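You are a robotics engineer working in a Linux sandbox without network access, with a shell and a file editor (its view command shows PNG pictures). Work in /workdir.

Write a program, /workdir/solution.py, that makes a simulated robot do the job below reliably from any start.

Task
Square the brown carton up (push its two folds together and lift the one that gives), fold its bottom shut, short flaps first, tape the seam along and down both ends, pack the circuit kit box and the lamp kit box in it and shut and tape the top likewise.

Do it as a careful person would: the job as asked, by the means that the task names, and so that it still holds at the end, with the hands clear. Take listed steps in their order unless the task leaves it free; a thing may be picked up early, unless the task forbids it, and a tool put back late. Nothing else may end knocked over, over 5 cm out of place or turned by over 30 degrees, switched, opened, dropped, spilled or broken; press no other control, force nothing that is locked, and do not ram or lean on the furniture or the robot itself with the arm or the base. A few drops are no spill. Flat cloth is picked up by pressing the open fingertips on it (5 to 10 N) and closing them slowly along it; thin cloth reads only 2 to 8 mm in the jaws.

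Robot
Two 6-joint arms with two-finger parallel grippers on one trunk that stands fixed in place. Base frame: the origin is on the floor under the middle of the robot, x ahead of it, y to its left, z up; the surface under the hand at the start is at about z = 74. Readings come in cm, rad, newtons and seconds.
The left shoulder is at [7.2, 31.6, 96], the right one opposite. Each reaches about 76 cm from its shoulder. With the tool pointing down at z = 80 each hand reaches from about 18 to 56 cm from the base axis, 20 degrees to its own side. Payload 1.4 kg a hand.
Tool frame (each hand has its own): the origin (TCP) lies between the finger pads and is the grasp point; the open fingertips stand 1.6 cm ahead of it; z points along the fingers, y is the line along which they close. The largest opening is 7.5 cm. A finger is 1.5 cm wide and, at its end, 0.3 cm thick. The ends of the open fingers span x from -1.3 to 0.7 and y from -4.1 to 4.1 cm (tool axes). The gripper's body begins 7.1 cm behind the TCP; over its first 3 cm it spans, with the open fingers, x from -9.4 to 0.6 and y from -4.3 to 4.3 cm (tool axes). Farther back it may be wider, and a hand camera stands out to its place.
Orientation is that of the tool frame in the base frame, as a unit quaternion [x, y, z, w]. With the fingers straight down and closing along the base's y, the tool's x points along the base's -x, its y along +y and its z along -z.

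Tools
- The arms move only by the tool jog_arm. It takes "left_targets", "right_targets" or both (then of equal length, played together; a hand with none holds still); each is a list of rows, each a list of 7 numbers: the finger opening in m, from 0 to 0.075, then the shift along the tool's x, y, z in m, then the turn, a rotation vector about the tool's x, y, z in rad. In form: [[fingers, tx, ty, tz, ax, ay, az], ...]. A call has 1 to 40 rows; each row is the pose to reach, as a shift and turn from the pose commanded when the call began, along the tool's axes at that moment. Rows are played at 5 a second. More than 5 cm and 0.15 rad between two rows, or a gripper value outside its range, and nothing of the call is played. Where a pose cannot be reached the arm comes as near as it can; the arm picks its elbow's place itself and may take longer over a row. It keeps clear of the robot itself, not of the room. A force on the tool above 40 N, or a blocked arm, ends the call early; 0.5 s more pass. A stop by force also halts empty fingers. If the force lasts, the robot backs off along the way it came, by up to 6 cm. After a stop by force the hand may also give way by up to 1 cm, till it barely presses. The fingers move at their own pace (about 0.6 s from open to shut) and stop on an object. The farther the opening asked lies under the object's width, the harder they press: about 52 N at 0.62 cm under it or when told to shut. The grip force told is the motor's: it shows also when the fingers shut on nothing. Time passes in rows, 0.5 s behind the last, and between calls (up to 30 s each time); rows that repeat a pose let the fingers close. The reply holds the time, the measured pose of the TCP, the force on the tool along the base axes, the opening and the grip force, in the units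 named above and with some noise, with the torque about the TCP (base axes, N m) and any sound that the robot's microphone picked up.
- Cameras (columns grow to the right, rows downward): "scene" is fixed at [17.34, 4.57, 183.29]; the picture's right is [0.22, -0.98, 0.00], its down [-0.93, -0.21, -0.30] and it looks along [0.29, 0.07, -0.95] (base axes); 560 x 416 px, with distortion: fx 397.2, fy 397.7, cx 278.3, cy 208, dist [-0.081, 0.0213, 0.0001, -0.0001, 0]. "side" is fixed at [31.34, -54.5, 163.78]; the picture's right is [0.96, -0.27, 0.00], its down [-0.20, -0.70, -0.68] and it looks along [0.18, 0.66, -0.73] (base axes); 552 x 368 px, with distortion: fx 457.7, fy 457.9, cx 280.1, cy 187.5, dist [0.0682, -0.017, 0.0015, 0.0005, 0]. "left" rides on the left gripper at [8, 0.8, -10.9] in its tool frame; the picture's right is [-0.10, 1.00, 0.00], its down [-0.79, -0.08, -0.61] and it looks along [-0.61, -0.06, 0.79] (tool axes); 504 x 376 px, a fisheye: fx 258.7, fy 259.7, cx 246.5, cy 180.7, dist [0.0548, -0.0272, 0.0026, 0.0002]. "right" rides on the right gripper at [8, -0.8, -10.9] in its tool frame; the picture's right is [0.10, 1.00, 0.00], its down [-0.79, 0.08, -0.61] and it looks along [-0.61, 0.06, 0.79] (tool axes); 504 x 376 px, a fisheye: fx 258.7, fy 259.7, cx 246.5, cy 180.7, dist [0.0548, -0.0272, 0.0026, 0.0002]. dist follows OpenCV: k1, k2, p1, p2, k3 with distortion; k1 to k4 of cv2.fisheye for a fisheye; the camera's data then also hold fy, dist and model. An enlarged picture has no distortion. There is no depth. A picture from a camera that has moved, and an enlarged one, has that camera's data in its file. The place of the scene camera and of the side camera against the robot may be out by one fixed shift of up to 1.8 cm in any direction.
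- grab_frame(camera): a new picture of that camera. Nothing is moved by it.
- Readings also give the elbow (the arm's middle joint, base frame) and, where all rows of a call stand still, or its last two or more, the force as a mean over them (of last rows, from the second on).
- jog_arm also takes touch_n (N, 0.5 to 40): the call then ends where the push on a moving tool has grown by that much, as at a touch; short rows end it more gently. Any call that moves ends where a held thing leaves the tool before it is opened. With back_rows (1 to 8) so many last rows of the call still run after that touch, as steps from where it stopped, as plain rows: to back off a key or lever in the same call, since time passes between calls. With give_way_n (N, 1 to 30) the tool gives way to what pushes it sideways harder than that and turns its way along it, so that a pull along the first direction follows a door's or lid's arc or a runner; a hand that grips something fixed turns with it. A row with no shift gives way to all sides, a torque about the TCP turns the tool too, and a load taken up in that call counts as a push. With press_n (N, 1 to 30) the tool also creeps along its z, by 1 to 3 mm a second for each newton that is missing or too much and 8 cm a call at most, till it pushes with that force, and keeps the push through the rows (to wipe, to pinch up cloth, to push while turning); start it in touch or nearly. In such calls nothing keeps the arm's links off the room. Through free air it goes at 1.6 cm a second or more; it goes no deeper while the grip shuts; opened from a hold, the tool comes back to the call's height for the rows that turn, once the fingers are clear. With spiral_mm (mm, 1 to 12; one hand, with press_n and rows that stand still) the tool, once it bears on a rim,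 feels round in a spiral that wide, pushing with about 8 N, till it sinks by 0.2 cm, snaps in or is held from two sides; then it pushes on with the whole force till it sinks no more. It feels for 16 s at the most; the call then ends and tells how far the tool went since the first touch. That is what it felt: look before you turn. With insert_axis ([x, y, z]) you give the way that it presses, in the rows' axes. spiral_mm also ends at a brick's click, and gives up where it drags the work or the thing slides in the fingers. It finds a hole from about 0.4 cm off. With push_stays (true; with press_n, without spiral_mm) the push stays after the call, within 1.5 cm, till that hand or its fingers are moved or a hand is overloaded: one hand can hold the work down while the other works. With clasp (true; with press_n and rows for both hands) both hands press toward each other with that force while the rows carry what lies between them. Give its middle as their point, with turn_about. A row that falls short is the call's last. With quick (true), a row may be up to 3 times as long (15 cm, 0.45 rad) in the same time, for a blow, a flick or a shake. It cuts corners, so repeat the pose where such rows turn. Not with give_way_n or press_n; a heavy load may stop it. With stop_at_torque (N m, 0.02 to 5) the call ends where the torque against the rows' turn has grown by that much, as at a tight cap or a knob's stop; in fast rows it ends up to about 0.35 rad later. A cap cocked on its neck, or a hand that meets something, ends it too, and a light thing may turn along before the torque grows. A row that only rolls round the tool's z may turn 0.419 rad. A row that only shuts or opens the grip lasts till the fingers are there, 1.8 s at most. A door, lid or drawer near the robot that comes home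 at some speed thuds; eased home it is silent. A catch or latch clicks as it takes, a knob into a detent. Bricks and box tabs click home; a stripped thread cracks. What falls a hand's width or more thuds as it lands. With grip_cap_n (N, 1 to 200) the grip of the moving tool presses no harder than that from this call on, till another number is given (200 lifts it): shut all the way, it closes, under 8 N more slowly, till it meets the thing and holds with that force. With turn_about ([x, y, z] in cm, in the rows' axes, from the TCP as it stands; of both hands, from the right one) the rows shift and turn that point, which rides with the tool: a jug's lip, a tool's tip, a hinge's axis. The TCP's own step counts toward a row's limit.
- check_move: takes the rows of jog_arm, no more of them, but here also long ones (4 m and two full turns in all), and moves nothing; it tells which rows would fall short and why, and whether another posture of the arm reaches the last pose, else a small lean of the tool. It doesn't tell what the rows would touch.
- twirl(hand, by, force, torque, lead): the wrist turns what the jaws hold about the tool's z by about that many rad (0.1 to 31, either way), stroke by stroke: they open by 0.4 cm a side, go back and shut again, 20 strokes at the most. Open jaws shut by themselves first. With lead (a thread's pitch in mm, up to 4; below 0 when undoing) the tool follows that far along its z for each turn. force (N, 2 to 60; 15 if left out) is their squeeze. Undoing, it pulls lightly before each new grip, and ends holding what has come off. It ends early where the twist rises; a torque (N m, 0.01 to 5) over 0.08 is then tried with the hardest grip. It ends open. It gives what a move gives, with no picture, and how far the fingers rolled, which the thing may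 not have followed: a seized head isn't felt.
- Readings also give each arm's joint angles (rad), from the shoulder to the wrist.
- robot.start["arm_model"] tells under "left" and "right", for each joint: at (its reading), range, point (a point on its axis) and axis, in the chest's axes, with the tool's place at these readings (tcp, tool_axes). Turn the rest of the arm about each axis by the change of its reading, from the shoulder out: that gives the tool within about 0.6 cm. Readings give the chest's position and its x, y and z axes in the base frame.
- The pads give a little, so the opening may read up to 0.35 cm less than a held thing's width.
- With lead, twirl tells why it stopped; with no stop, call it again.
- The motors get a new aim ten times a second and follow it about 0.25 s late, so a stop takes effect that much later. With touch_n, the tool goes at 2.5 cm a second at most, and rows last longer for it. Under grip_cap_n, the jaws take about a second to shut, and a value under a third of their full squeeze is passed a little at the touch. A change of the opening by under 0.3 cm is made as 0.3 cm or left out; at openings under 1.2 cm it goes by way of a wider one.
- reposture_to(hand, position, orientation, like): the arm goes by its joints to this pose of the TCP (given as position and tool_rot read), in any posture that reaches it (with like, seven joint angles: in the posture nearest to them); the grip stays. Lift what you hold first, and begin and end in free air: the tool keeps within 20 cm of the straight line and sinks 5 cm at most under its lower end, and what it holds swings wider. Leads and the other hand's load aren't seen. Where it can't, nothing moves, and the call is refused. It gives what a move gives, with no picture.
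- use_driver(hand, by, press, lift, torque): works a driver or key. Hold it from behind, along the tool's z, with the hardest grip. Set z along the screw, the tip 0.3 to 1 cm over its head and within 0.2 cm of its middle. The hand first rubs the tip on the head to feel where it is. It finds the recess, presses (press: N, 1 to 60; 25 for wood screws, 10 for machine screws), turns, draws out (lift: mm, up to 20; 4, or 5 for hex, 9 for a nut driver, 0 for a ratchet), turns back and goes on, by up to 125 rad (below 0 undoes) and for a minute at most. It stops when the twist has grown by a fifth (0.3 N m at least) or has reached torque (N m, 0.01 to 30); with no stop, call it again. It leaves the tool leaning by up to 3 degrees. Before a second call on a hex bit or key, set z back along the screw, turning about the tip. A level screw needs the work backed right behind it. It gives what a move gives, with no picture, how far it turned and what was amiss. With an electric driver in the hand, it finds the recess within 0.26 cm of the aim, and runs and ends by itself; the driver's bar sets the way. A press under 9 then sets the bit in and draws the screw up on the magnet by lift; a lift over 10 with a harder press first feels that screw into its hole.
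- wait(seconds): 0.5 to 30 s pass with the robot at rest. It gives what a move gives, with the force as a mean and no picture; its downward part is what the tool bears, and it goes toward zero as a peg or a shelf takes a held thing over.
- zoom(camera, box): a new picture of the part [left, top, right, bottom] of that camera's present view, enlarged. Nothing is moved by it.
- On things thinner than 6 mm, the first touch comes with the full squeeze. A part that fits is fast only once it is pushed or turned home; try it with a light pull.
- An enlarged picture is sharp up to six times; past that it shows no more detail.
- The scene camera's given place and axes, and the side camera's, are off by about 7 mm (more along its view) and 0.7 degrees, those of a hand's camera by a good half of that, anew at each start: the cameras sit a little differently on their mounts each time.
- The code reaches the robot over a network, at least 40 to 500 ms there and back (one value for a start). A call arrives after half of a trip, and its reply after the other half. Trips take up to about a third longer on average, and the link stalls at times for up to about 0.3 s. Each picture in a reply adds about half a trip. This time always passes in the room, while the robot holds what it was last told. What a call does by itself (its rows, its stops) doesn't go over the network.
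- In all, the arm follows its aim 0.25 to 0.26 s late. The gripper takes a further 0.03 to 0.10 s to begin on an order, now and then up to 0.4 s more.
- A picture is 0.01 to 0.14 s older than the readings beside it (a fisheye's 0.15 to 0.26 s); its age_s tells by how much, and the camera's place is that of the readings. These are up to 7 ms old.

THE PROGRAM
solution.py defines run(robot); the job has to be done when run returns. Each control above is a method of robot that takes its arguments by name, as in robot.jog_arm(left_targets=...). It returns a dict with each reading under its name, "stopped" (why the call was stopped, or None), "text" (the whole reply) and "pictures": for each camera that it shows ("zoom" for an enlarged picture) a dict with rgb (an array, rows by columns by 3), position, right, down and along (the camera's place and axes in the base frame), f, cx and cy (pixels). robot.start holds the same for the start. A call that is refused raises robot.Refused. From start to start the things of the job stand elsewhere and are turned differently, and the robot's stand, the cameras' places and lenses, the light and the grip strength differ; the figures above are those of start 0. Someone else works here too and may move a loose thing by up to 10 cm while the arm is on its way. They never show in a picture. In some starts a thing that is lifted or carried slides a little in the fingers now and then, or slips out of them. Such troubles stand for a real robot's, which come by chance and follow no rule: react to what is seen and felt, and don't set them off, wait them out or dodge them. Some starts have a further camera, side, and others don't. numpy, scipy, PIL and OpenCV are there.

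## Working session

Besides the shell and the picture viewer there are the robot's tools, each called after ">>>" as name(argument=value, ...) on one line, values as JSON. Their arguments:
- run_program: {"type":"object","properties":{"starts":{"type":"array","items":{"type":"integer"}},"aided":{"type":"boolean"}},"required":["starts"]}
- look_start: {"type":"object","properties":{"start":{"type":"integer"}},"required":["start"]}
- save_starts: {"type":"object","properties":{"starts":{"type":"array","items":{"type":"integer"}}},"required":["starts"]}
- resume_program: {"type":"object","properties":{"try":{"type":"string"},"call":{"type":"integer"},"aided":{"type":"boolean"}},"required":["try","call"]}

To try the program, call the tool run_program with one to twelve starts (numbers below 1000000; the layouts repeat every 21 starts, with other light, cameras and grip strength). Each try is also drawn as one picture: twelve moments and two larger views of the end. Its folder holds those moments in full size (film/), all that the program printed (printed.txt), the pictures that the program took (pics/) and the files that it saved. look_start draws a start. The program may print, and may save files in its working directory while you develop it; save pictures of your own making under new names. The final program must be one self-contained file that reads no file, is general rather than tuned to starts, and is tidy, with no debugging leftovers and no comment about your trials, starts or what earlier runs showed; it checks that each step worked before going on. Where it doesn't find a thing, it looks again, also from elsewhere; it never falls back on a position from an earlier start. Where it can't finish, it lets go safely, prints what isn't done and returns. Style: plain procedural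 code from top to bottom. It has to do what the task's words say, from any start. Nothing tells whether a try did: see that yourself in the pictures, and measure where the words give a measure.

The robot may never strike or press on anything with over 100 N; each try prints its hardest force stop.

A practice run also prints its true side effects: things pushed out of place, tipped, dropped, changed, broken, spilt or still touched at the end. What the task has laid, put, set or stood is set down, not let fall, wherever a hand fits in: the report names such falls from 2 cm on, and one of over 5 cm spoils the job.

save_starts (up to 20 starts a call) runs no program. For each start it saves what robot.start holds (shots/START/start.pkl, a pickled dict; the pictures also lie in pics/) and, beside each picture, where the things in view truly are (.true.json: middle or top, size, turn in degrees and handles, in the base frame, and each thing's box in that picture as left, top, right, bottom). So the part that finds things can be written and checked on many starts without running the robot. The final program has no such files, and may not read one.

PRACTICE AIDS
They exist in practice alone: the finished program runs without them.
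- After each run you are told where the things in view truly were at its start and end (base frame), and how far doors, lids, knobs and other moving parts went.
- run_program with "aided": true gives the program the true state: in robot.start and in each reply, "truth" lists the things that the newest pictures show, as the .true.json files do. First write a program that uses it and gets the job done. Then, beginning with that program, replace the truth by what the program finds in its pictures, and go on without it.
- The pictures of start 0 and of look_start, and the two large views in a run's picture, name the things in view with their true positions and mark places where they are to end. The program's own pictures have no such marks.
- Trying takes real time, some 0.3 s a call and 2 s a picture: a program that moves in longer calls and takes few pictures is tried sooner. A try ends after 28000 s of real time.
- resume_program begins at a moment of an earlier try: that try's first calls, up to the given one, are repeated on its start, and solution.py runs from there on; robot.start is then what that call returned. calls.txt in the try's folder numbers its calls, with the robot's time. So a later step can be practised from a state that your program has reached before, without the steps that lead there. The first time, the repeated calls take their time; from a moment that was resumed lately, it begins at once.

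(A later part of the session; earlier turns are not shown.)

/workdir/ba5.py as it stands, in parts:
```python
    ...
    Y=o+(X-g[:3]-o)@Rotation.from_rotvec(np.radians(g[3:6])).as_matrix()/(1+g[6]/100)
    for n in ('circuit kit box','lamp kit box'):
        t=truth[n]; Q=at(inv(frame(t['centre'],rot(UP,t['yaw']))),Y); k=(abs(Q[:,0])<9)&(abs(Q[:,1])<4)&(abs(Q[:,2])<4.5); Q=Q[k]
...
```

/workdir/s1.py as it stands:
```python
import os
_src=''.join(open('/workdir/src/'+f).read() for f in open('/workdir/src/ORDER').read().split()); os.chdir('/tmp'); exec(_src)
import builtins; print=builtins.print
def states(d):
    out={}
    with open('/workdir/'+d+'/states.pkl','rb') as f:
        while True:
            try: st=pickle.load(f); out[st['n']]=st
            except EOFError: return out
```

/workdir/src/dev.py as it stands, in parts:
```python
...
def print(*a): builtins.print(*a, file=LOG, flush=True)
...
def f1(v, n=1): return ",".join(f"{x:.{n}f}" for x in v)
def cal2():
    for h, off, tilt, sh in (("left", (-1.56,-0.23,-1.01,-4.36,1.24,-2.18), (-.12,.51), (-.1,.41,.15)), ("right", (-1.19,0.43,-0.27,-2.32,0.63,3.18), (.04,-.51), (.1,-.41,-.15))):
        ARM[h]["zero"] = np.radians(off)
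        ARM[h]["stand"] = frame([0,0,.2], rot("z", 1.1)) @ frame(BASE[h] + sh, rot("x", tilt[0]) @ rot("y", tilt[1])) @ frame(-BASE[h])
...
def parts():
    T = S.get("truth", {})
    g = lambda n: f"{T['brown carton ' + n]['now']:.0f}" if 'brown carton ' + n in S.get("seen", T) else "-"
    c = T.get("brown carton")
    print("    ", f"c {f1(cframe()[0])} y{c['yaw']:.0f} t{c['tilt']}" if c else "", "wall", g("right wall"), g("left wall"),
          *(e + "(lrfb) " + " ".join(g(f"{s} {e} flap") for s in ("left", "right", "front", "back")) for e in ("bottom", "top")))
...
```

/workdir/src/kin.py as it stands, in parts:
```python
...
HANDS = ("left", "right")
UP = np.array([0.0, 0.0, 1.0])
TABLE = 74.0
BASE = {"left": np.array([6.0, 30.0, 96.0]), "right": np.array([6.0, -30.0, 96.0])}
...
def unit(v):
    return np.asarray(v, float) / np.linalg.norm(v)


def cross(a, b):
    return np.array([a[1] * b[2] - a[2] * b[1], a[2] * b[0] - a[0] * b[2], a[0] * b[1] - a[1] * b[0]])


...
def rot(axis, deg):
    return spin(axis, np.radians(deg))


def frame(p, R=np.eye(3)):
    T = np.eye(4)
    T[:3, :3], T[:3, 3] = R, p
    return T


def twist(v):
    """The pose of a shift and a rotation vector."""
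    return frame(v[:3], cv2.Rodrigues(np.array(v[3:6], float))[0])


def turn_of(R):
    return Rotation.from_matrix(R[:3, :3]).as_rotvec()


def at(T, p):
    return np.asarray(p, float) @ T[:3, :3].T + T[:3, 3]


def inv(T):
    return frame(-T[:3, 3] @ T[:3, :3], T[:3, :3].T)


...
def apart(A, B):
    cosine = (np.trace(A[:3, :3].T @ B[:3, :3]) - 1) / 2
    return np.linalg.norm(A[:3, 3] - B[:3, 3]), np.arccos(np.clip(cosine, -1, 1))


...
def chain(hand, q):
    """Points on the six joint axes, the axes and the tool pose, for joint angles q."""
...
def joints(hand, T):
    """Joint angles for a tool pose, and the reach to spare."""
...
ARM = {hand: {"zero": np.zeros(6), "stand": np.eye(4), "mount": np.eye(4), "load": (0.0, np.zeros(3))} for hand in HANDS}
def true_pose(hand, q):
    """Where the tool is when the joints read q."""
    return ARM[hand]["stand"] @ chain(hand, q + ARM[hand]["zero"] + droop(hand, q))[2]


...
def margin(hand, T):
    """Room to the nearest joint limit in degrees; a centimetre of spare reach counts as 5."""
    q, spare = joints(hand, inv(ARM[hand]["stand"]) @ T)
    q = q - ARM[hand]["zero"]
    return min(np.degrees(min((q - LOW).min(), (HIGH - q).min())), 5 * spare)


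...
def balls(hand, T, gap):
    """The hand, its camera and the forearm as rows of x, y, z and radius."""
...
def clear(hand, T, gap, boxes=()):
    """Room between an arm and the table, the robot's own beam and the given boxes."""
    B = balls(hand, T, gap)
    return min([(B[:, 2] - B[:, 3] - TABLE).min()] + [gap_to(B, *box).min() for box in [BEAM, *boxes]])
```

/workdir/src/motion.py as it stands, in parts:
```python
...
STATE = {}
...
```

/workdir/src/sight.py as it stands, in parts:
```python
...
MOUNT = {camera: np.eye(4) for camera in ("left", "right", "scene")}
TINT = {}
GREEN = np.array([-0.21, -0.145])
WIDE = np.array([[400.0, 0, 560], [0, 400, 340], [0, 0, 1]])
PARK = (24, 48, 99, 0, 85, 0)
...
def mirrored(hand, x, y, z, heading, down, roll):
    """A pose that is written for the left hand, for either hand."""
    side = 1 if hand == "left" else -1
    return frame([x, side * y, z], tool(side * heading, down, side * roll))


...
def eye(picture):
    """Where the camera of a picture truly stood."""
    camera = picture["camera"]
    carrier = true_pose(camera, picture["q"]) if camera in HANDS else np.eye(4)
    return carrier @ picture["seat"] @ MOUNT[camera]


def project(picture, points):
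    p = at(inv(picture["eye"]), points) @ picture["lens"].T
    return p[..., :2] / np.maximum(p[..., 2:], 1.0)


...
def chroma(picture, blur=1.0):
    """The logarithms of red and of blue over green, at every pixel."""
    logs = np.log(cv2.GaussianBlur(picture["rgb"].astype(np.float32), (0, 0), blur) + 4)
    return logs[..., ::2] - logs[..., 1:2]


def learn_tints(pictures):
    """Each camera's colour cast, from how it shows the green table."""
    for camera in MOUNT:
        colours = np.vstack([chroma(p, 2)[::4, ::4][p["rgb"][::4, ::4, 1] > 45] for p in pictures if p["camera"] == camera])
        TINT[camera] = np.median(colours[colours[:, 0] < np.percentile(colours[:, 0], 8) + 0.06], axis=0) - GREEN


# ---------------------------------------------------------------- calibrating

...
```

View /workdir/v/a.jpg

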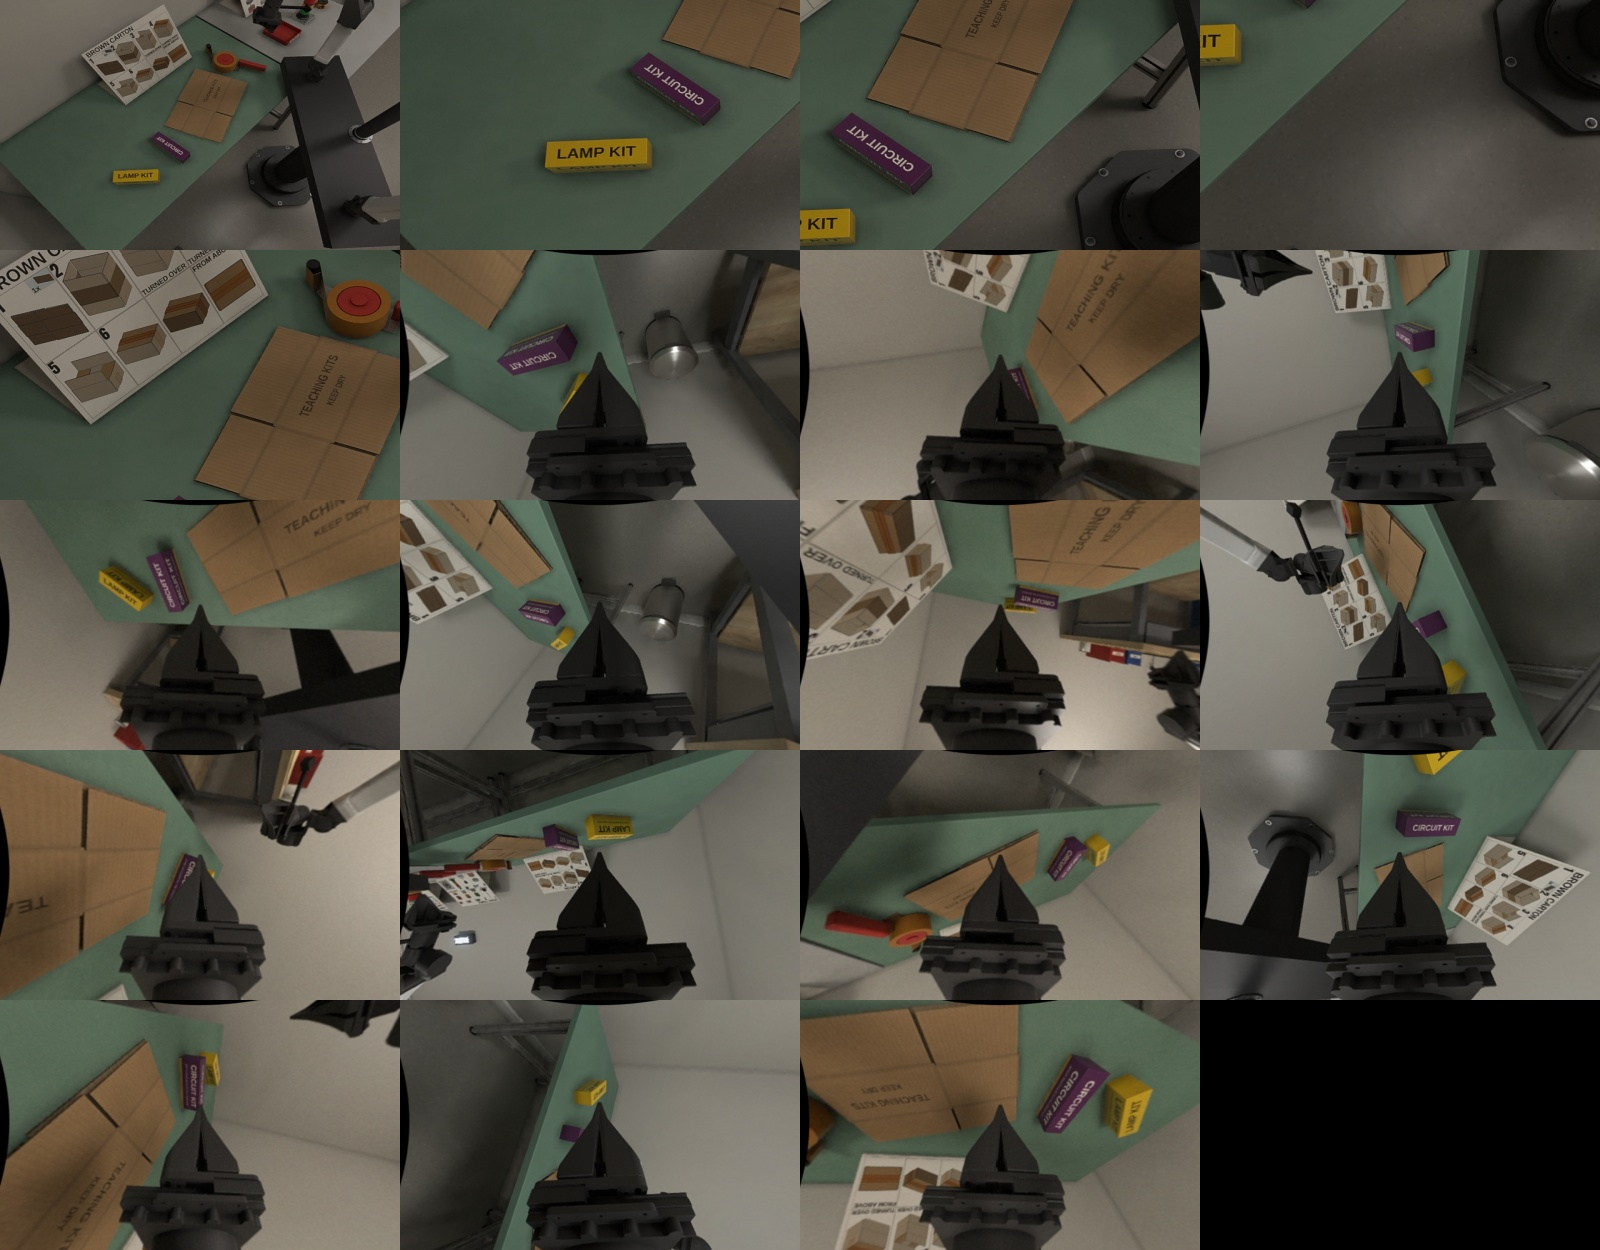

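```bash
cd /workdir && cp src/sight.py old/b/sight_sift.py && python3 - <<'E'
s=open('src/sight.py').read()
head=s[:s.index('# ---------------------------------------------------------------- calibrating')]
open('/tmp/head.py','w').write(head)
E
cat > /tmp/fit.py <<'E'
COLOUR = {"card": (0.22, -0.33), "yellow": (0.1, -0.9), "purple": (0.4, 0.33), "red": (0.8, -0.1), "orange": (0.35, -0.85)}
CUBE = np.array([np.roll([s, a, b], k) for k in range(3) for s in (-1, 1) for a, b in ((-1, -1), (-1, 1), (1, 1), (1, -1))], float).reshape(6, 4, 3)

def likeness(picture, colour):
    """+1 where a picture shows a colour, -1 where it shows the table, 0 elsewhere."""
    if colour not in picture:
        axis = np.array(COLOUR[colour]) - GREEN
        x = chroma(picture) - TINT[picture["camera"]] - GREEN
        along, beside = x @ (axis / (axis @ axis)), x @ unit([axis[1], -axis[0]])
        near = (np.abs(beside) < 0.11 + 0.12 * np.clip(along, 0, 2) * np.linalg.norm(axis)) & (along < 2) & (picture["rgb"].max(2) > 12)
        picture[colour] = (np.clip(2 * along - 1, -1, 1) * near).astype(np.float32)
    return picture[colour]

def block(low, high):
    return (np.add(low, high) + CUBE * np.subtract(high, low)) / 2

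def placed(x, y, yaw, z=TABLE):
    return frame([x, y, z], rot("z", yaw))

FLAT = np.vstack([block([-18.5, -12.7, 0], [3.5, 12.7, 0.35]), block([3.5, -12.35, 0.3], [18.5, 12.35, 0.7]),
                  block([-18.5, -12.35, 0.35], [-3.5, 12.35, 0.8]), block([-3.5, -12.7, 0.9], [18.5, 12.7, 1.25])])
KIT = block([-8, -2.4, 0], [8, 2.4, 6.5])

def dots(faces):
    """Points along the sides of the faces."""
    s = np.linspace(0.08, 0.92, 8)[:, None, None, None]
    return faces * (1 - s) + np.roll(faces, -1, axis=1) * s

def outline(picture, colour, faces, reach):
    """Which points of the faces lie on their outline in a picture, the outward normal there and how far out the outline is seen."""
    corners, points = project(picture, faces), project(picture, dots(faces))
    ahead = (at(inv(picture["eye"]), faces)[..., 2] > 3).all(1)
    size = np.array(picture["rgb"].shape[1::-1])
    mask = np.zeros(size[::-1], np.float32)
    for quad in corners[ahead]:
        cv2.fillConvexPoly(mask, (16 * quad).astype(np.int32), 1, shift=4)
    side = np.roll(corners, -1, axis=1) - corners
    normal = side[..., ::-1] * [1, -1] / (np.linalg.norm(side, axis=2, keepdims=True) + 1e-9)
    normal = normal * np.sign((normal * (corners - corners.mean(1, keepdims=True))).sum(2, keepdims=True)) * ahead[:, None, None]
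    points, normal = points.reshape(-1, 2), np.broadcast_to(normal, points.shape).reshape(-1, 2)
    def profile(image, index, steps):
        xy = (points[index, None] + normal[index, None] * steps[:, None]).astype(np.float32)
        return cv2.remap(image, xy, None, cv2.INTER_LINEAR)
    index = np.flatnonzero(((points > 2) & (points < size - 3)).all(1) & normal.any(1))
    if len(index):
        index = index[profile(mask, index, np.array([1.8, 5.0])).max(1) < 0.3]
    index = index[np.unique((points[index] // 6) @ [1, 1000], return_index=True)[1]]
    if not len(index):
        return index, normal[index], np.zeros(0), 0
    steps = np.arange(-reach - 5, reach + 5) + 0.5
    sums = np.pad(profile(likeness(picture, colour), index, steps).cumsum(1), ((0, 0), (1, 0)))
    inner, outer = sums[:, 5:-5] - sums[:, :-10], sums[:, 10:] - sums[:, 5:-5]
    best = (inner - outer - 0.02 * np.abs(np.arange(-reach, reach + 1))).argmax(1)
    inner, outer = inner[np.arange(len(best)), best], outer[np.arange(len(best)), best]
    seen = (inner > 1.8) & (outer < -1.8)
    return index[seen], normal[index[seen]], (best - reach + (inner + outer) / 2)[seen], len(index)

def fit(pictures, model, guess, spread, reaches=(40, 30, 20, 10, 6, 4)):
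    """Fit the numbers of a model, which gives a list of colours and faces, to the outlines in the pictures."""
    values, spread = np.array(guess, float), np.array(spread, float)
    def drawn(values):
        parts = model(values)
        return [project(p, dots(faces)).reshape(-1, 2) for p in pictures for _, faces in parts]
    for n,reach in enumerate(reaches):
        found = [outline(p, *part, reach) for parts in [model(values)] for p in pictures for part in parts]
        off = np.concatenate([f[2] for f in found])
        def across(values):
            return np.concatenate([(xy[f[0]] * f[1]).sum(1) for xy, f in zip(drawn(values), found)])
        now = across(values)
        J = np.array([across(values + d) - now for d in np.diag(spread / 100)]).T * 100
        change = np.zeros(len(values))
        for _ in range(5):
            weight = 0.15 / ((reach / 5) ** 2 + (off - J @ change) ** 2)
            change = np.linalg.solve(J.T * weight @ J + np.eye(len(values)), J.T * weight @ off - (values - guess) / spread)
        values += change * spread
    model(values)
    STATE['found']=found
    return values, np.sum(np.abs(off - J @ change) < 2) / max(1, sum(f[3] for f in found))

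def set_errors(errors, pictures):
    for hand, e in zip(HANDS, errors[:36].reshape(2, 3, 6)):
        ARM[hand].update(zero=e[0].copy(), stand=frame(BASE[hand]) @ twist(e[1]) @ frame(-BASE[hand]))
        MOUNT[hand] = twist(e[2])
    MOUNT["scene"] = twist(errors[36:42])
    for p in pictures:
        p["eye"] = eye(p)

SPREAD=np.r_[np.tile([0.045] * 6 + [0.5, 0.5, 0.3, 0.007, 0.007, 0.002] + [0.3] * 3 + [0.008] * 3, 2), [1.3] * 3 + [0.014] * 3]
THINGS=(("card",FLAT),("purple",KIT),("yellow",KIT))
def overlay(pics,parts,out,cols=4,w=400):
    ims=[]
    for p in pics:
        im=np.clip(p['rgb'][...,::-1]*1.3,0,255).astype(np.uint8).copy()
        for c,f in parts:
            i,n,o,_=outline(p,c,f,10); xy=project(p,dots(f)).reshape(-1,2)[i]
            for a,b,d in zip(xy,n,o): cv2.line(im,tuple(a.astype(int)),tuple((a+b*d*8).astype(int)),(0,0,255),2); cv2.circle(im,tuple(a.astype(int)),2,(255,255,255),-1)
        ims.append(cv2.resize(im,(w,w*5//8),interpolation=cv2.INTER_AREA))
    ims+= [ims[0]*0]*(-len(ims)%cols)
    cv2.imwrite(out,np.vstack([np.hstack(ims[i:i+cols]) for i in range(0,len(ims),cols)]))
def true_places(truth):
    c=truth['brown carton']; y=np.radians(c['yaw'])
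    return [c['centre'][0]+7.5*np.cos(y),c['centre'][1]+7.5*np.sin(y),c['yaw']]+[v for n in ('circuit kit box','lamp kit box') for v in (*truth[n]['centre'][:2],truth[n]['yaw'])]
E
cat > /tmp/t.py <<'E'
exec(open('/workdir/s1.py').read()); import glob,sys
exec(open('/tmp/fit.py').read())
for d in sorted(glob.glob('/workdir/runs/*'))[-4:]:
    pics,truth=pickle.load(open(d+'/calib.pkl','rb')); t=time.time()
    learn_tints(pics); tp=np.array(true_places(truth))
    def model(v):
        set_errors(v[:42],pics)
        return [(c,at(placed(*p),f)) for (c,f),p in zip(THINGS,v[42:].reshape(-1,3))]
    e,q=fit(pics,model,np.r_[np.zeros(42),tp+1],np.r_[SPREAD,[5,5,10]*3],(80,60,40,30,20,12,8,5,4,4))
    F=STATE['found']; print(d,round(time.time()-t,1),round(q,2),[sum(len(f[0]) for f in F[3*i:3*i+3]) for i in range(len(pics))],TINT)
    print('  med',[round(float(np.median(np.abs(np.concatenate([f[2] for f in F[3*i:3*i+3]]+[[0]])))),1) for i in range(len(pics))])
    for k in range(2):
        a=e[18*k:18*k+18]; print('  ',f1(np.degrees(a[:6]),2),'| stand',f1(a[6:9],2),f1(np.degrees(a[9:12]),2),'| cam',f1(a[12:15],2),f1(np.degrees(a[15:18]),2))
    print('   scene',f1(e[36:39],2),f1(np.degrees(e[39:42]),2),'things',f1(e[42:]-tp,2))
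    if d.endswith('start2'): overlay(pics[1:],model(e),'/workdir/v/a.jpg',3,600)
E
python3 /tmp/t.py
```

```text
/workdir/runs/068_start14 11.6 0.49 [104, 71, 85, 14, 43, 50, 38, 57, 93, 84, 42, 67, 46, 72, 68, 88, 49, 57, 98] {'left': array([ 0.  , -0.02]), 'right': array([ 0.04, -0.06]), 'scene': array([ 0.04, -0.04])}
  med [0.7, 0.3, 0.4, 0.5, 0.6, 0.4, 0.6, 1.4, 0.3, 0.5, 0.6, 2.0, 0.9, 0.6, 0.9, 0.9, 0.6, 0.5, 0.7]
   0.14,0.20,-0.57,-0.34,-1.99,-1.83 | stand -0.05,0.34,0.08 0.31,-0.45,0.00 | cam -0.05,0.20,0.10 -0.36,0.22,0.14
   -0.42,-1.13,0.47,0.33,0.25,2.84 | stand 0.12,-0.18,-0.23 -0.00,0.11,-0.00 | cam -0.18,0.15,-0.43 0.05,0.13,0.32
   scene 0.16,-0.18,1.70 -0.30,0.37,-0.33 things -0.04,-0.55,0.09,0.18,-0.31,0.67,0.24,-0.20,0.08
/workdir/runs/068_start2 10.1 0.5 [108, 16, 61, 113, 13, 67, 33, 34, 54, 88, 46, 27, 48, 47, 41, 36, 25, 56, 27] {'left': array([0.  , 0.01]), 'right': array([ 0.02, -0.02]), 'scene': array([ 0.03, -0.02])}
  med [0.6, 0.4, 0.8, 0.8, 0.3, 0.7, 0.9, 0.6, 0.9, 0.5, 1.2, 1.9, 0.4, 0.4, 0.7, 0.5, 0.7, 0.4, 1.0]
   -1.37,-0.66,-0.87,-4.29,1.22,-2.30 | stand -0.44,0.54,-0.01 0.07,0.15,-0.00 | cam 0.28,0.05,-0.06 0.09,0.40,0.04
   -0.71,-1.23,0.18,-2.07,0.61,3.47 | stand 0.26,-0.54,-0.18 -0.43,-0.24,-0.00 | cam 0.11,0.16,-0.09 -0.07,0.00,0.08
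   scene -0.41,-0.99,0.53 0.24,-0.29,0.66 things 1.34,-0.53,-0.71,1.73,-0.36,-0.65,1.74,-0.28,-0.42
/workdir/runs/068_start5 10.6 0.47 [108, 55, 98, 99, 24, 87, 12, 57, 84, 58, 51, 44, 57, 37, 50, 60, 22, 53, 26] {'left': array([ 0.01, -0.03]), 'right': array([ 0.03, -0.06]), 'scene': array([-0.  , -0.01])}
  med [0.5, 0.7, 0.6, 0.5, 1.1, 0.8, 0.9, 0.5, 1.0, 0.6, 0.6, 1.5, 0.5, 0.8, 0.6, 0.9, 1.1, 0.6, 0.6]
   -0.64,-0.29,0.04,3.97,-0.97,0.42 | stand 0.07,0.16,-0.19 -0.15,-0.11,-0.00 | cam -0.12,-0.29,0.15 0.20,0.12,0.18
   -0.52,-0.73,1.20,4.45,-0.36,-2.51 | stand 0.17,-0.23,-0.11 -0.67,-0.35,-0.00 | cam -0.10,0.41,0.34 -0.75,-0.18,-0.19
   scene -1.20,0.46,-0.31 -0.49,-0.27,-0.09 things -1.95,-0.90,-0.63,-1.72,-0.61,-0.12,-1.51,-0.68,-1.09
/workdir/runs/068_start8 9.9 0.5 [105, 25, 47, 129, 9, 65, 25, 50, 58, 77, 36, 22, 42, 35, 35, 36, 20, 52, 21] {'left': array([ 0.03, -0.05]), 'right': array([ 0.02, -0.03]), 'scene': array([ 0.03, -0.04])}
  med [0.5, 0.2, 0.4, 0.3, 0.2, 0.5, 0.7, 0.6, 0.6, 0.6, 1.0, 0.4, 0.9, 0.4, 0.5, 0.5, 1.2, 0.5, 0.6]
   -0.59,-0.08,-0.01,-1.15,0.80,-0.18 | stand 0.06,0.21,0.13 -0.13,-0.42,-0.00 | cam 0.18,-0.27,-0.13 -0.44,-0.00,-0.13
   -0.49,-0.75,0.85,-1.16,0.77,0.99 | stand -0.07,-0.26,0.01 -0.18,-0.45,-0.00 | cam 0.21,0.38,0.05 -0.76,0.20,0.04
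   scene -0.55,0.47,1.35 0.28,-0.03,-0.35 things 0.13,-0.09,-0.76,0.15,0.10,-0.19,0.27,0.13,0.04
```

View /workdir/v/a.jpg

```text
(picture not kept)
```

```bash
cd /workdir && cat > /tmp/t.py <<'E'
exec(open('/workdir/s1.py').read()); import glob,sys,copy
exec(open('/tmp/fit.py').read())
POS=[(h,mirrored(h,*v)) for h in HANDS for v in [(45,5,80,-30,60,0),(45,-5,85,-60,45,-40),(40,15,78,0,85,0),(42,8,83,-125,30,-62),(50,0,90,-50,48,0),(45,20,76,-60,48,-60)]]
QS=[joints(h,T)[0] for h,T in POS]
cal2(); ref=[true_pose(h,q) for (h,_),q in zip(POS,QS)]
for d in sorted(glob.glob('/workdir/runs/*'))[-4:]:
    pics,truth=pickle.load(open(d+'/calib.pkl','rb')); t=time.time()
    learn_tints(pics); tp=np.array(true_places(truth))
    def model(v):
        set_errors(v[:42],pics)
        a,b,c,dd,e,f,g,h,i=v[51:]
        flat=np.vstack([block([-18.5-a, -12.7-b, 0], [3.5, 12.7+b, 0.35]), block([3.5, -12.35-c, 0.3], [18.5+a, 12.35+c, 0.7]),
                  block([-18.5-a, -12.35-c, 0.35], [-3.5, 12.35+c, 0.8]), block([-3.5, -12.7-b, 0.9], [18.5+a, 12.7+b, 1.25])])
        TH=(("card",flat),("purple",block([-8-dd,-2.4-e,0],[8+dd,2.4+e,6.5+f])),("yellow",block([-8-g,-2.4-h,0],[8+g,2.4+h,6.5+i])))
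        return [(c,at(placed(*p),f)) for (c,f),p in zip(TH,v[42:51].reshape(-1,3))]
    e,q=fit(pics,model,np.r_[np.zeros(42),tp+1,np.zeros(9)],np.r_[SPREAD,[5,5,10]*3,[.2]*9],(80,60,40,30,20,12,8,5,4,4))
    F=STATE['found']; print(d,round(time.time()-t,1),round(q,2),'dims',f1(e[51:],2))
    for k in range(2):
        a=e[18*k:18*k+18]; print('  ',f1(np.degrees(a[:6]),2),'| stand',f1(a[6:9],2),f1(np.degrees(a[9:12]),2),'| cam',f1(a[12:15],2),f1(np.degrees(a[15:18]),2))
    print('   scene',f1(e[36:39],2),f1(np.degrees(e[39:42]),2),'things',f1(e[42:51]-tp,2))
    if d.endswith('start2'):
        G=placed(*tp[:3])@inv(placed(*e[42:44],tp[2]+(e[47]-tp[5]+e[50]-tp[8])/2))
        for (h,_),q,R in zip(POS,QS,ref):
            T=G@true_pose(h,q); print(h,f1(T[:3,3]-R[:3,3],2),f1(np.degrees(turn_of(T@inv(R))),2))
E
python3 /tmp/t.py; grep -n "truth\|true" ba4.py ba5.py | head -20; sed -n 1,12p runs/068_start2/calls.txt
```

```text
/workdir/runs/068_start14 13.2 0.53 dims -0.12,0.02,0.16,-0.05,-0.08,-0.09,0.07,-0.06,0.02
   0.22,0.25,-0.51,-0.60,-2.07,-1.91 | stand -0.07,0.32,-0.05 0.34,-0.49,0.00 | cam -0.14,0.09,0.24 -0.53,0.25,0.22
   -0.38,-1.12,0.39,0.34,0.34,3.15 | stand 0.11,-0.18,-0.30 -0.26,-0.02,-0.00 | cam -0.06,-0.03,-0.47 -0.17,0.07,0.22
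   scene 0.05,0.10,2.05 -0.22,0.38,-0.28 things 0.11,-0.40,0.21,0.25,-0.29,0.43,0.33,-0.20,-0.05
/workdir/runs/068_start2 10.4 0.54 dims -0.10,-0.01,0.13,-0.06,-0.08,-0.07,-0.00,0.11,0.01
   -1.52,-0.61,-0.79,-4.22,1.29,-2.55 | stand -0.37,0.57,-0.07 -0.10,0.02,-0.00 | cam 0.11,-0.03,-0.04 0.09,0.45,0.18
   -0.61,-1.25,0.67,-2.54,0.68,3.41 | stand 0.20,-0.53,-0.16 -0.44,-0.46,-0.00 | cam 0.08,0.21,0.08 -0.09,-0.05,0.05
   scene -0.09,-0.94,0.65 0.25,-0.40,0.48 things 1.31,-0.58,-0.41,1.62,-0.44,-0.73,1.67,-0.49,-0.53
left -1.53,-0.09,0.08 -0.13,-0.42,-0.10
left -1.64,-0.08,0.09 -0.10,-0.29,-0.16
left -1.42,-0.07,0.05 0.00,-0.52,-0.06
left -1.47,-0.09,0.13 0.24,-0.26,-0.26
left -1.68,-0.11,0.12 -0.13,-0.33,-0.14
left -1.35,-0.14,0.09 -0.07,-0.30,-0.14
right -1.63,-0.18,0.41 0.18,-0.68,-0.05
right -1.71,-0.18,0.43 0.18,-0.58,-0.00
right -1.56,-0.17,0.36 -0.05,-0.82,-0.10
right -1.45,-0.11,0.47 -0.29,-0.70,-0.02
right -1.76,-0.16,0.45 0.15,-0.63,-0.01
right -1.54,-0.18,0.47 -0.36,-0.78,-0.03
/workdir/runs/068_start5 12.5 0.49 dims -0.11,-0.02,0.09,-0.09,-0.10,-0.06,0.06,-0.00,-0.06
   -0.96,-0.27,0.28,3.62,-1.17,0.12 | stand 0.13,0.36,-0.25 0.12,-0.28,-0.00 | cam -0.14,-0.26,0.10 0.21,0.02,0.10
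   -0.52,-0.76,1.17,4.49,-0.33,-2.47 | stand 0.12,-0.27,-0.27 -0.71,-0.40,-0.00 | cam -0.13,0.49,0.47 -0.68,-0.09,-0.11
   scene -0.34,1.16,-0.05 -0.27,-0.55,-0.14 things -1.98,-0.94,-0.54,-1.81,-0.81,-0.46,-1.53,-0.85,-1.04
/workdir/runs/068_start8 12.7 0.53 dims -0.10,-0.05,0.15,-0.11,-0.05,-0.03,-0.01,-0.02,0.02
   -0.45,0.18,-0.10,-1.16,0.79,-0.05 | stand 0.05,0.14,0.22 -0.18,-0.41,-0.00 | cam 0.24,-0.07,-0.13 -0.20,-0.03,-0.18
   -0.43,-0.77,0.72,-1.03,0.72,1.24 | stand -0.11,-0.15,-0.14 -0.14,-0.40,-0.00 | cam 0.30,0.36,0.06 -0.78,0.16,-0.03
   scene -0.41,0.18,1.83 0.11,-0.13,-0.44 things 0.07,0.00,-0.57,0.23,0.04,-0.32,0.23,0.06,0.20
ba5.py:3:_,truth,_=pickle.load(open('/workdir/runs/036_start2/calib.pkl','rb'))
ba5.py:8:        t=truth[n]; Q=at(inv(frame(t['centre'],rot(UP,t['yaw']))),Y); k=(abs(Q[:,0])<9)&(abs(Q[:,1])<4)&(abs(Q[:,2])<4.5); Q=Q[k]
ba5.py:19:    t=truth[n]; F=frame(t['centre'],rot(UP,t['yaw'])); cv2.polylines(im,[np.array([px(at(F,[a*8,b*2.4,0])) for a,b in ((1,1),(1,-1),(-1,-1),(-1,1))])],True,(255,0,0))
1 2.2 s jog_arm
2 2.4 s zoom
3 2.6 s zoom
4 2.9 s zoom
5 3.1 s zoom
6 3.4 s zoom
7 8.2 s jog_arm
8 8.3 s grab_frame
9 8.6 s grab_frame
10 12.2 s jog_arm
11 12.4 s grab_frame
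12 12.7 s grab_frame
```

```bash
cd /workdir
python3 - <<'E'
s=open('/tmp/fit.py').read()
a=s.index('FLAT ='); b=s.index('def dots')
s=s[:a]+'''FLAT = np.vstack([block([-18.4, -12.7, 0], [3.5, 12.7, 0.35]), block([3.5, -12.45, 0.3], [18.4, 12.45, 0.7]),
                  block([-18.4, -12.45, 0.35], [-3.5, 12.45, 0.8]), block([-3.5, -12.7, 0.9], [18.4, 12.7, 1.25])])
KIT = block([-7.95, -2.35, 0], [7.95, 2.35, 6.45])

'''+s[b:]
s=s.replace('stand=frame(BASE[hand]) @','stand=frame(BASE[hand]+errors[42]*UP) @').replace('[1.3] * 3 + [0.014] * 3]','[1.3] * 3 + [0.014] * 3, 1.0]')
open('/tmp/fit.py','w').write(s)
E
cat > /tmp/t.py <<'E'
exec(open('/workdir/s1.py').read()); import glob,sys,copy
exec(open('/tmp/fit.py').read())
POS=[(h,mirrored(h,*v)) for h in HANDS for v in [(45,5,80,-30,60,0),(45,-5,85,-60,45,-40),(40,15,78,0,85,0),(42,8,83,-125,30,-62),(50,0,90,-50,48,0),(45,20,76,-60,48,-60)]]
QS=[joints(h,T)[0] for h,T in POS]
for d in sorted(glob.glob('/workdir/runs/*'))[-4:]:
    allp,truth=pickle.load(open(d+'/calib.pkl','rb'))
    learn_tints(allp); tp=np.array(true_places(truth)); out=[]
    for sel in (range(7),(0,2,4,6),(1,3,5)):
        pics=allp[:5]+[allp[5+2*k+j] for k in sel for j in (0,1)]
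        def model(v):
            set_errors(v[:43],pics)
            return [(c,at(placed(*p),f)) for (c,f),p in zip(THINGS,v[43:].reshape(-1,3))]
        e,q=fit(pics,model,np.r_[np.zeros(43),tp+1],np.r_[SPREAD,[5,5,10]*3],(80,50,30,20,12,8,5,4))
        out.append([inv(placed(*e[43:46]))@true_pose(h,q) for (h,_),q in zip(POS,QS)])
        print(d,round(q,2),'z',f1(e[42:43],2),f1(np.degrees(e[:6]),1),f1(np.degrees(e[18:24]),1),'things',f1(e[43:]-tp,1))
    for o in out[1:]: print('    ',np.array([apart(a,b) for a,b in zip(out[0],o)]).T*[[1],[57]])
E
python3 /tmp/t.py
```

```text
/workdir/runs/068_start14 0.51 z -0.25 0.2,0.2,-0.5,-0.5,-2.0,-1.8 -0.3,-0.9,0.3,0.4,0.2,3.1 things 0.0,-0.4,0.2,0.2,-0.3,0.7,0.2,-0.3,-0.0
/workdir/runs/068_start14 0.56 z 0.05 0.1,0.1,0.2,-0.9,-2.0,-1.6 -0.5,-1.2,0.7,0.1,0.2,3.0 things 0.0,-0.5,0.2,0.1,-0.4,0.4,-0.0,-0.3,0.1
/workdir/runs/068_start14 0.59 z -0.22 -0.1,0.7,-2.0,-0.6,-2.1,-2.2 -0.9,-0.6,0.2,0.5,0.5,2.5 things 0.3,-0.6,-0.1,0.5,-0.5,-0.1,0.5,-0.5,-0.4
     [[0.22 0.22 0.21 0.16 0.16 0.23 0.19 0.18 0.22 0.19 0.16 0.24]
 [0.23 0.19 0.31 0.29 0.19 0.22 0.17 0.17 0.17 0.15 0.17 0.16]]
     [[0.7  0.69 0.63 0.83 0.65 0.45 0.14 0.14 0.18 0.13 0.16 0.18]
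 [0.46 0.38 0.51 0.39 0.38 0.46 0.42 0.32 0.51 0.57 0.34 0.28]]
/workdir/runs/068_start2 0.51 z -0.16 -1.5,-0.5,-0.8,-4.3,1.3,-2.5 -0.7,-1.3,0.4,-2.3,0.7,3.5 things 1.3,-0.6,-0.5,1.6,-0.4,-0.7,1.8,-0.5,-0.8
/workdir/runs/068_start2 0.58 z -0.15 -1.2,-0.6,-0.8,-4.0,1.4,-2.1 -1.4,-1.5,0.1,-1.7,0.9,2.4 things 1.4,-0.7,-0.4,1.6,-0.5,-0.3,1.7,-0.6,-0.3
/workdir/runs/068_start2 0.58 z -0.16 -1.0,-1.0,-0.0,-4.4,1.7,-2.6 -0.9,-0.9,-0.6,-1.6,0.4,2.7 things 1.5,-0.4,-0.2,1.5,-0.2,0.3,1.6,-0.6,-0.5
     [[0.18 0.22 0.14 0.2  0.19 0.14 0.33 0.47 0.27 0.4  0.44 0.13]
 [0.03 0.15 0.17 0.34 0.1  0.11 0.24 0.22 0.62 1.16 0.13 0.3 ]]
     [[0.2  0.32 0.17 0.3  0.3  0.29 0.21 0.28 0.21 0.2  0.19 0.19]
 [0.68 0.69 0.69 0.67 0.69 0.71 0.16 0.35 0.32 0.65 0.29 0.21]]
/workdir/runs/068_start5 0.49 z -0.51 -0.8,-0.3,-0.1,4.1,-1.1,0.3 -0.5,-0.9,0.6,5.2,-0.4,-2.4 things -2.0,-0.9,-0.6,-1.8,-0.8,-0.3,-1.5,-0.9,-1.2
/workdir/runs/068_start5 0.52 z -0.23 -0.9,-0.4,0.7,3.6,-0.9,0.5 -0.3,-1.1,1.5,4.8,-0.7,-2.3 things -2.3,-0.9,-0.8,-2.0,-0.8,-0.7,-1.8,-0.9,-1.3
/workdir/runs/068_start5 0.63 z -0.69 -0.7,-0.4,-0.0,3.7,-1.0,-0.2 -0.8,-0.4,0.2,4.7,-0.5,-2.9 things -1.7,-0.8,-0.2,-1.7,-0.7,-0.2,-1.5,-0.8,0.1
     [[0.14 0.15 0.15 0.21 0.15 0.25 0.2  0.23 0.21 0.33 0.23 0.33]
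 [0.11 0.03 0.21 0.22 0.06 0.14 0.36 0.38 0.43 0.61 0.39 0.55]]
     [[0.59 0.6  0.59 0.62 0.63 0.52 0.54 0.47 0.65 0.73 0.44 0.63]
 [0.17 0.15 0.34 0.54 0.13 0.26 0.45 0.6  0.49 0.91 0.53 0.47]]
/workdir/runs/068_start8 0.52 z 0.03 -0.6,0.2,-0.1,-1.3,0.8,-0.1 -0.5,-0.8,0.7,-1.0,0.7,1.1 things 0.2,-0.2,-0.8,0.2,0.0,-0.3,0.3,0.1,0.0
/workdir/runs/068_start8 0.58 z 0.36 -0.6,0.1,-0.2,-1.2,0.6,-0.1 -0.5,-1.1,1.3,-1.0,0.4,1.1 things 0.1,-0.3,-0.9,0.2,-0.1,-0.6,0.3,-0.0,-0.3
/workdir/runs/068_start8 0.61 z 0.12 0.0,0.2,-0.8,-1.3,0.5,0.3 -0.7,0.4,-1.8,0.1,0.7,0.5 things 0.8,0.1,-0.6,0.8,0.3,-0.3,0.8,0.4,-0.0
     [[0.12 0.15 0.13 0.14 0.14 0.16 0.44 0.44 0.45 0.49 0.41 0.39]
 [0.2  0.19 0.22 0.26 0.18 0.14 0.25 0.25 0.32 0.43 0.26 0.39]]
     [[0.38 0.34 0.4  0.43 0.29 0.24 0.34 0.35 0.24 0.47 0.34 0.26]
 [0.28 0.4  0.32 0.77 0.37 0.6  0.15 0.17 0.27 0.48 0.15 0.25]]
```

```bash
cd /workdir && cat > /tmp/d.py <<'E'
exec(open('/workdir/s1.py').read()); import glob,sys,json
exec(open('/tmp/fit.py').read())
hand=sys.argv[1]; side=1 if hand=='left' else -1
allp,truth=pickle.load(open('/workdir/runs/068_start2/calib.pkl','rb'))
P=[p for p in allp if p['camera']==hand]; seat=P[0]['seat']
dark=cv2.dilate((np.max([p['rgb'].max(2) for p in P],0)<75).astype(np.uint8),np.ones((25,25)))>0
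lays=[]
for s in list(range(20))+[104]:
    T={}
    for f in glob.glob(f'/workdir/shots/{s}/pics/*.true.json'):
        d=json.load(open(f)); T.update({t['name']:t for t in (d if isinstance(d,list) else d['things'])})
    try: tp=np.array(true_places(T))
    except KeyError: continue
    lays.append([(c,at(placed(*p),f)) for (c,f),p in zip(THINGS,tp.reshape(-1,3))])
lays=lays[::2]+lays[1:2]
def pose(e,q): return frame(BASE[hand])@twist(e[6:12])@frame(-BASE[hand])@chain(hand,q+e[:6])[2]
def jac(q,f):
    T0=f(pose(np.zeros(18),q),np.zeros(18)); return np.array([np.r_[(D:=inv(T0)@f(pose(d,q),d))[:3,3],turn_of(D)] for d in 1e-4*np.eye(18)]).T/1e-4
sp=np.array([0.045]*6+[1.5,1.5,1,.007,.007,.01]+[.3]*3+[.008]*3)
W=np.vstack([np.diag([1,1,1,7,7,7])@jac(joints(hand,mirrored(hand,*v))[0],lambda T,e:T) for v in [(45,5,80,-30,60,0),(45,-5,85,-60,45,-40),(40,15,78,0,85,0),(42,8,83,-125,30,-62),(50,0,90,-50,48,0),(45,20,76,-60,48,-60),(50,10,92,-20,20,90),(35,15,95,-20,30,-90)]])
rng=np.random.default_rng(0); C=[]; H=[]
import unittest.mock
def fake(p,c): return None
while len(C)<500:
    v=(5*rng.integers(5,12),5*rng.integers(1,10),5*rng.integers(17,23),10*rng.integers(-13,5),10*rng.integers(1,9),10*rng.integers(-10,11))
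    T=mirrored(hand,*v)
    if margin(hand,T)<12: continue
    B=balls(hand,T,0)
    if (B[:,2]-B[:,3]).min()<84 or (side*B[:,1]-B[:,3]).min()<2.5 or (B[:,0]+B[:,3]).max()>62 or clear(hand,T,0)<4: continue
    E=T@seat
    if E[2,2]>-0.3: continue
    p={'eye':E,'lens':WIDE}; q=joints(hand,T)[0]; Jq=jac(q,lambda T,e:T@seat@twist(e[12:])); hs=[]
    for parts in lays:
        h=np.zeros((6,6))
        for c,f in parts:
            if c=='card': f=np.array([[f[4][0]*[1,1,1],f[4][1],f[23][2],f[23][3]]]); f=at(np.eye(4),f); s=np.linspace(.03,.97,16)[:,None,None]; a=f[0]; b=np.roll(a,-1,0)
            else:
                s=np.linspace(.1,.9,5)[:,None,None]; n=np.cross(f[:,1]-f[:,0],f[:,2]-f[:,1]); n*=np.sign(((f.mean(1)-f.mean((0,1)))*n).sum(1))[:,None]; front=((E[:3,3]-f.mean(1))*n).sum(1)>0
                a=f[front].reshape(-1,3); b=np.roll(f[front],-1,1).reshape(-1,3); mid=((a+b)/2).round(3); u=np.array([(mid==m).all(1).sum()==1 for m in mid]); a,b=a[u],b[u]
            X=(a*(1-s)+b*s).reshape(-1,3); D=np.broadcast_to(b-a,(len(s),*a.shape)).reshape(-1,3)
            xy=project(p,X); Xc=at(inv(E),X); ok=(Xc[:,2]>4)&((xy>5)&(xy<[1115,695])).all(1); ok[ok]=~dark[xy[ok,1].astype(int),xy[ok,0].astype(int)]
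            if not ok.any(): continue
            Xc=Xc[ok]; N=np.cross(Xc,D[ok]@E[:3,:3]); N/=np.linalg.norm(N,axis=1,keepdims=True); r=np.linalg.norm(Xc,axis=1,keepdims=True)
            J=np.c_[N,np.cross(Xc,N)]/np.hypot(.12,r*.003); h+=.25*J.T@J
        h=np.linalg.inv(np.linalg.inv(h+1e-4*np.eye(6))+np.diag([.07]*3+[.002]*3)**2); hs.append(Jq.T@h@Jq)
    C.append(v); H.append(hs)
H=np.array(H); H0=np.diag(sp**-2)
def cost(Hs): return np.sqrt(np.einsum('ij,...jk,ik->...',W,np.linalg.inv(Hs+H0),W,optimize=True)/8)
for n in (6,8):
    sel=list(range(n))
    for it in range(4):
        for k in range(n):
            rest=H[sel[:k]+sel[k+1:]].sum(0); c=(cost(rest+H)**3).mean(1); c[sel[:k]+sel[k+1:]]=9; sel[k]=int(c.argmin())
    Q=[joints(hand,mirrored(hand,*C[i]))[0] for i in sel]; q0=joints(hand,mirrored(hand,*PARK))[0]
    D=lambda a,b:(np.abs(a-b)*[1.5,1,1,1,1,1]).max()
    o=min(itertools.permutations(range(n)),key=lambda o:sum(D(a,b) for a,b in zip([q0]+[Q[i] for i in o],[Q[i] for i in o]+[q0])))
    print(hand,n,cost(H[sel].sum(0)).round(2),[tuple(int(x) for x in C[sel[i]]) for i in o])
E
export OMP_NUM_THREADS=1; (python3 /tmp/d.py left > /tmp/dl.txt 2>&1 &) ; python3 /tmp/d.py right; sleep 5; cat /tmp/dl.txt
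```

```text
right 6 [0.2  0.2  0.28 0.2  0.2  0.2 ] [(40, 10, 90, -120, 60, 0), (45, 15, 95, 0, 20, 100), (45, 10, 90, -40, 20, 100), (25, 15, 90, 0, 60, 10), (45, 10, 95, -100, 20, -100), (30, 30, 105, -50, 20, -100)]
right 8 [0.17 0.17 0.23 0.18 0.17 0.17] [(45, 10, 95, -100, 20, -100), (35, 10, 90, -50, 20, -100), (25, 15, 90, 0, 60, 10), (45, 15, 90, 0, 80, 10), (45, 10, 90, -40, 20, 100), (35, 10, 90, -80, 50, 50), (50, 10, 95, -70, 70, 60), (25, 35, 95, -60, 50, -70)]
left 6 [0.19 0.18 0.19 0.18 0.18 0.17] [(50, 30, 90, -90, 70, -10), (45, 10, 95, -100, 20, -100), (55, 30, 90, 20, 40, -70), (30, 20, 90, 40, 60, 50), (45, 10, 90, -40, 20, 100), (25, 35, 100, -20, 60, -30)]
left 8 [0.17 0.16 0.17 0.16 0.16 0.15] [(45, 45, 90, -60, 70, -30), (45, 10, 95, -100, 20, -100), (25, 20, 90, -10, 80, 90), (45, 10, 90, -40, 20, 100), (50, 20, 90, -20, 20, 90), (30, 20, 90, 40, 60, 50), (55, 30, 90, 20, 40, -70), (30, 25, 105, -20, 20, -100)]
```

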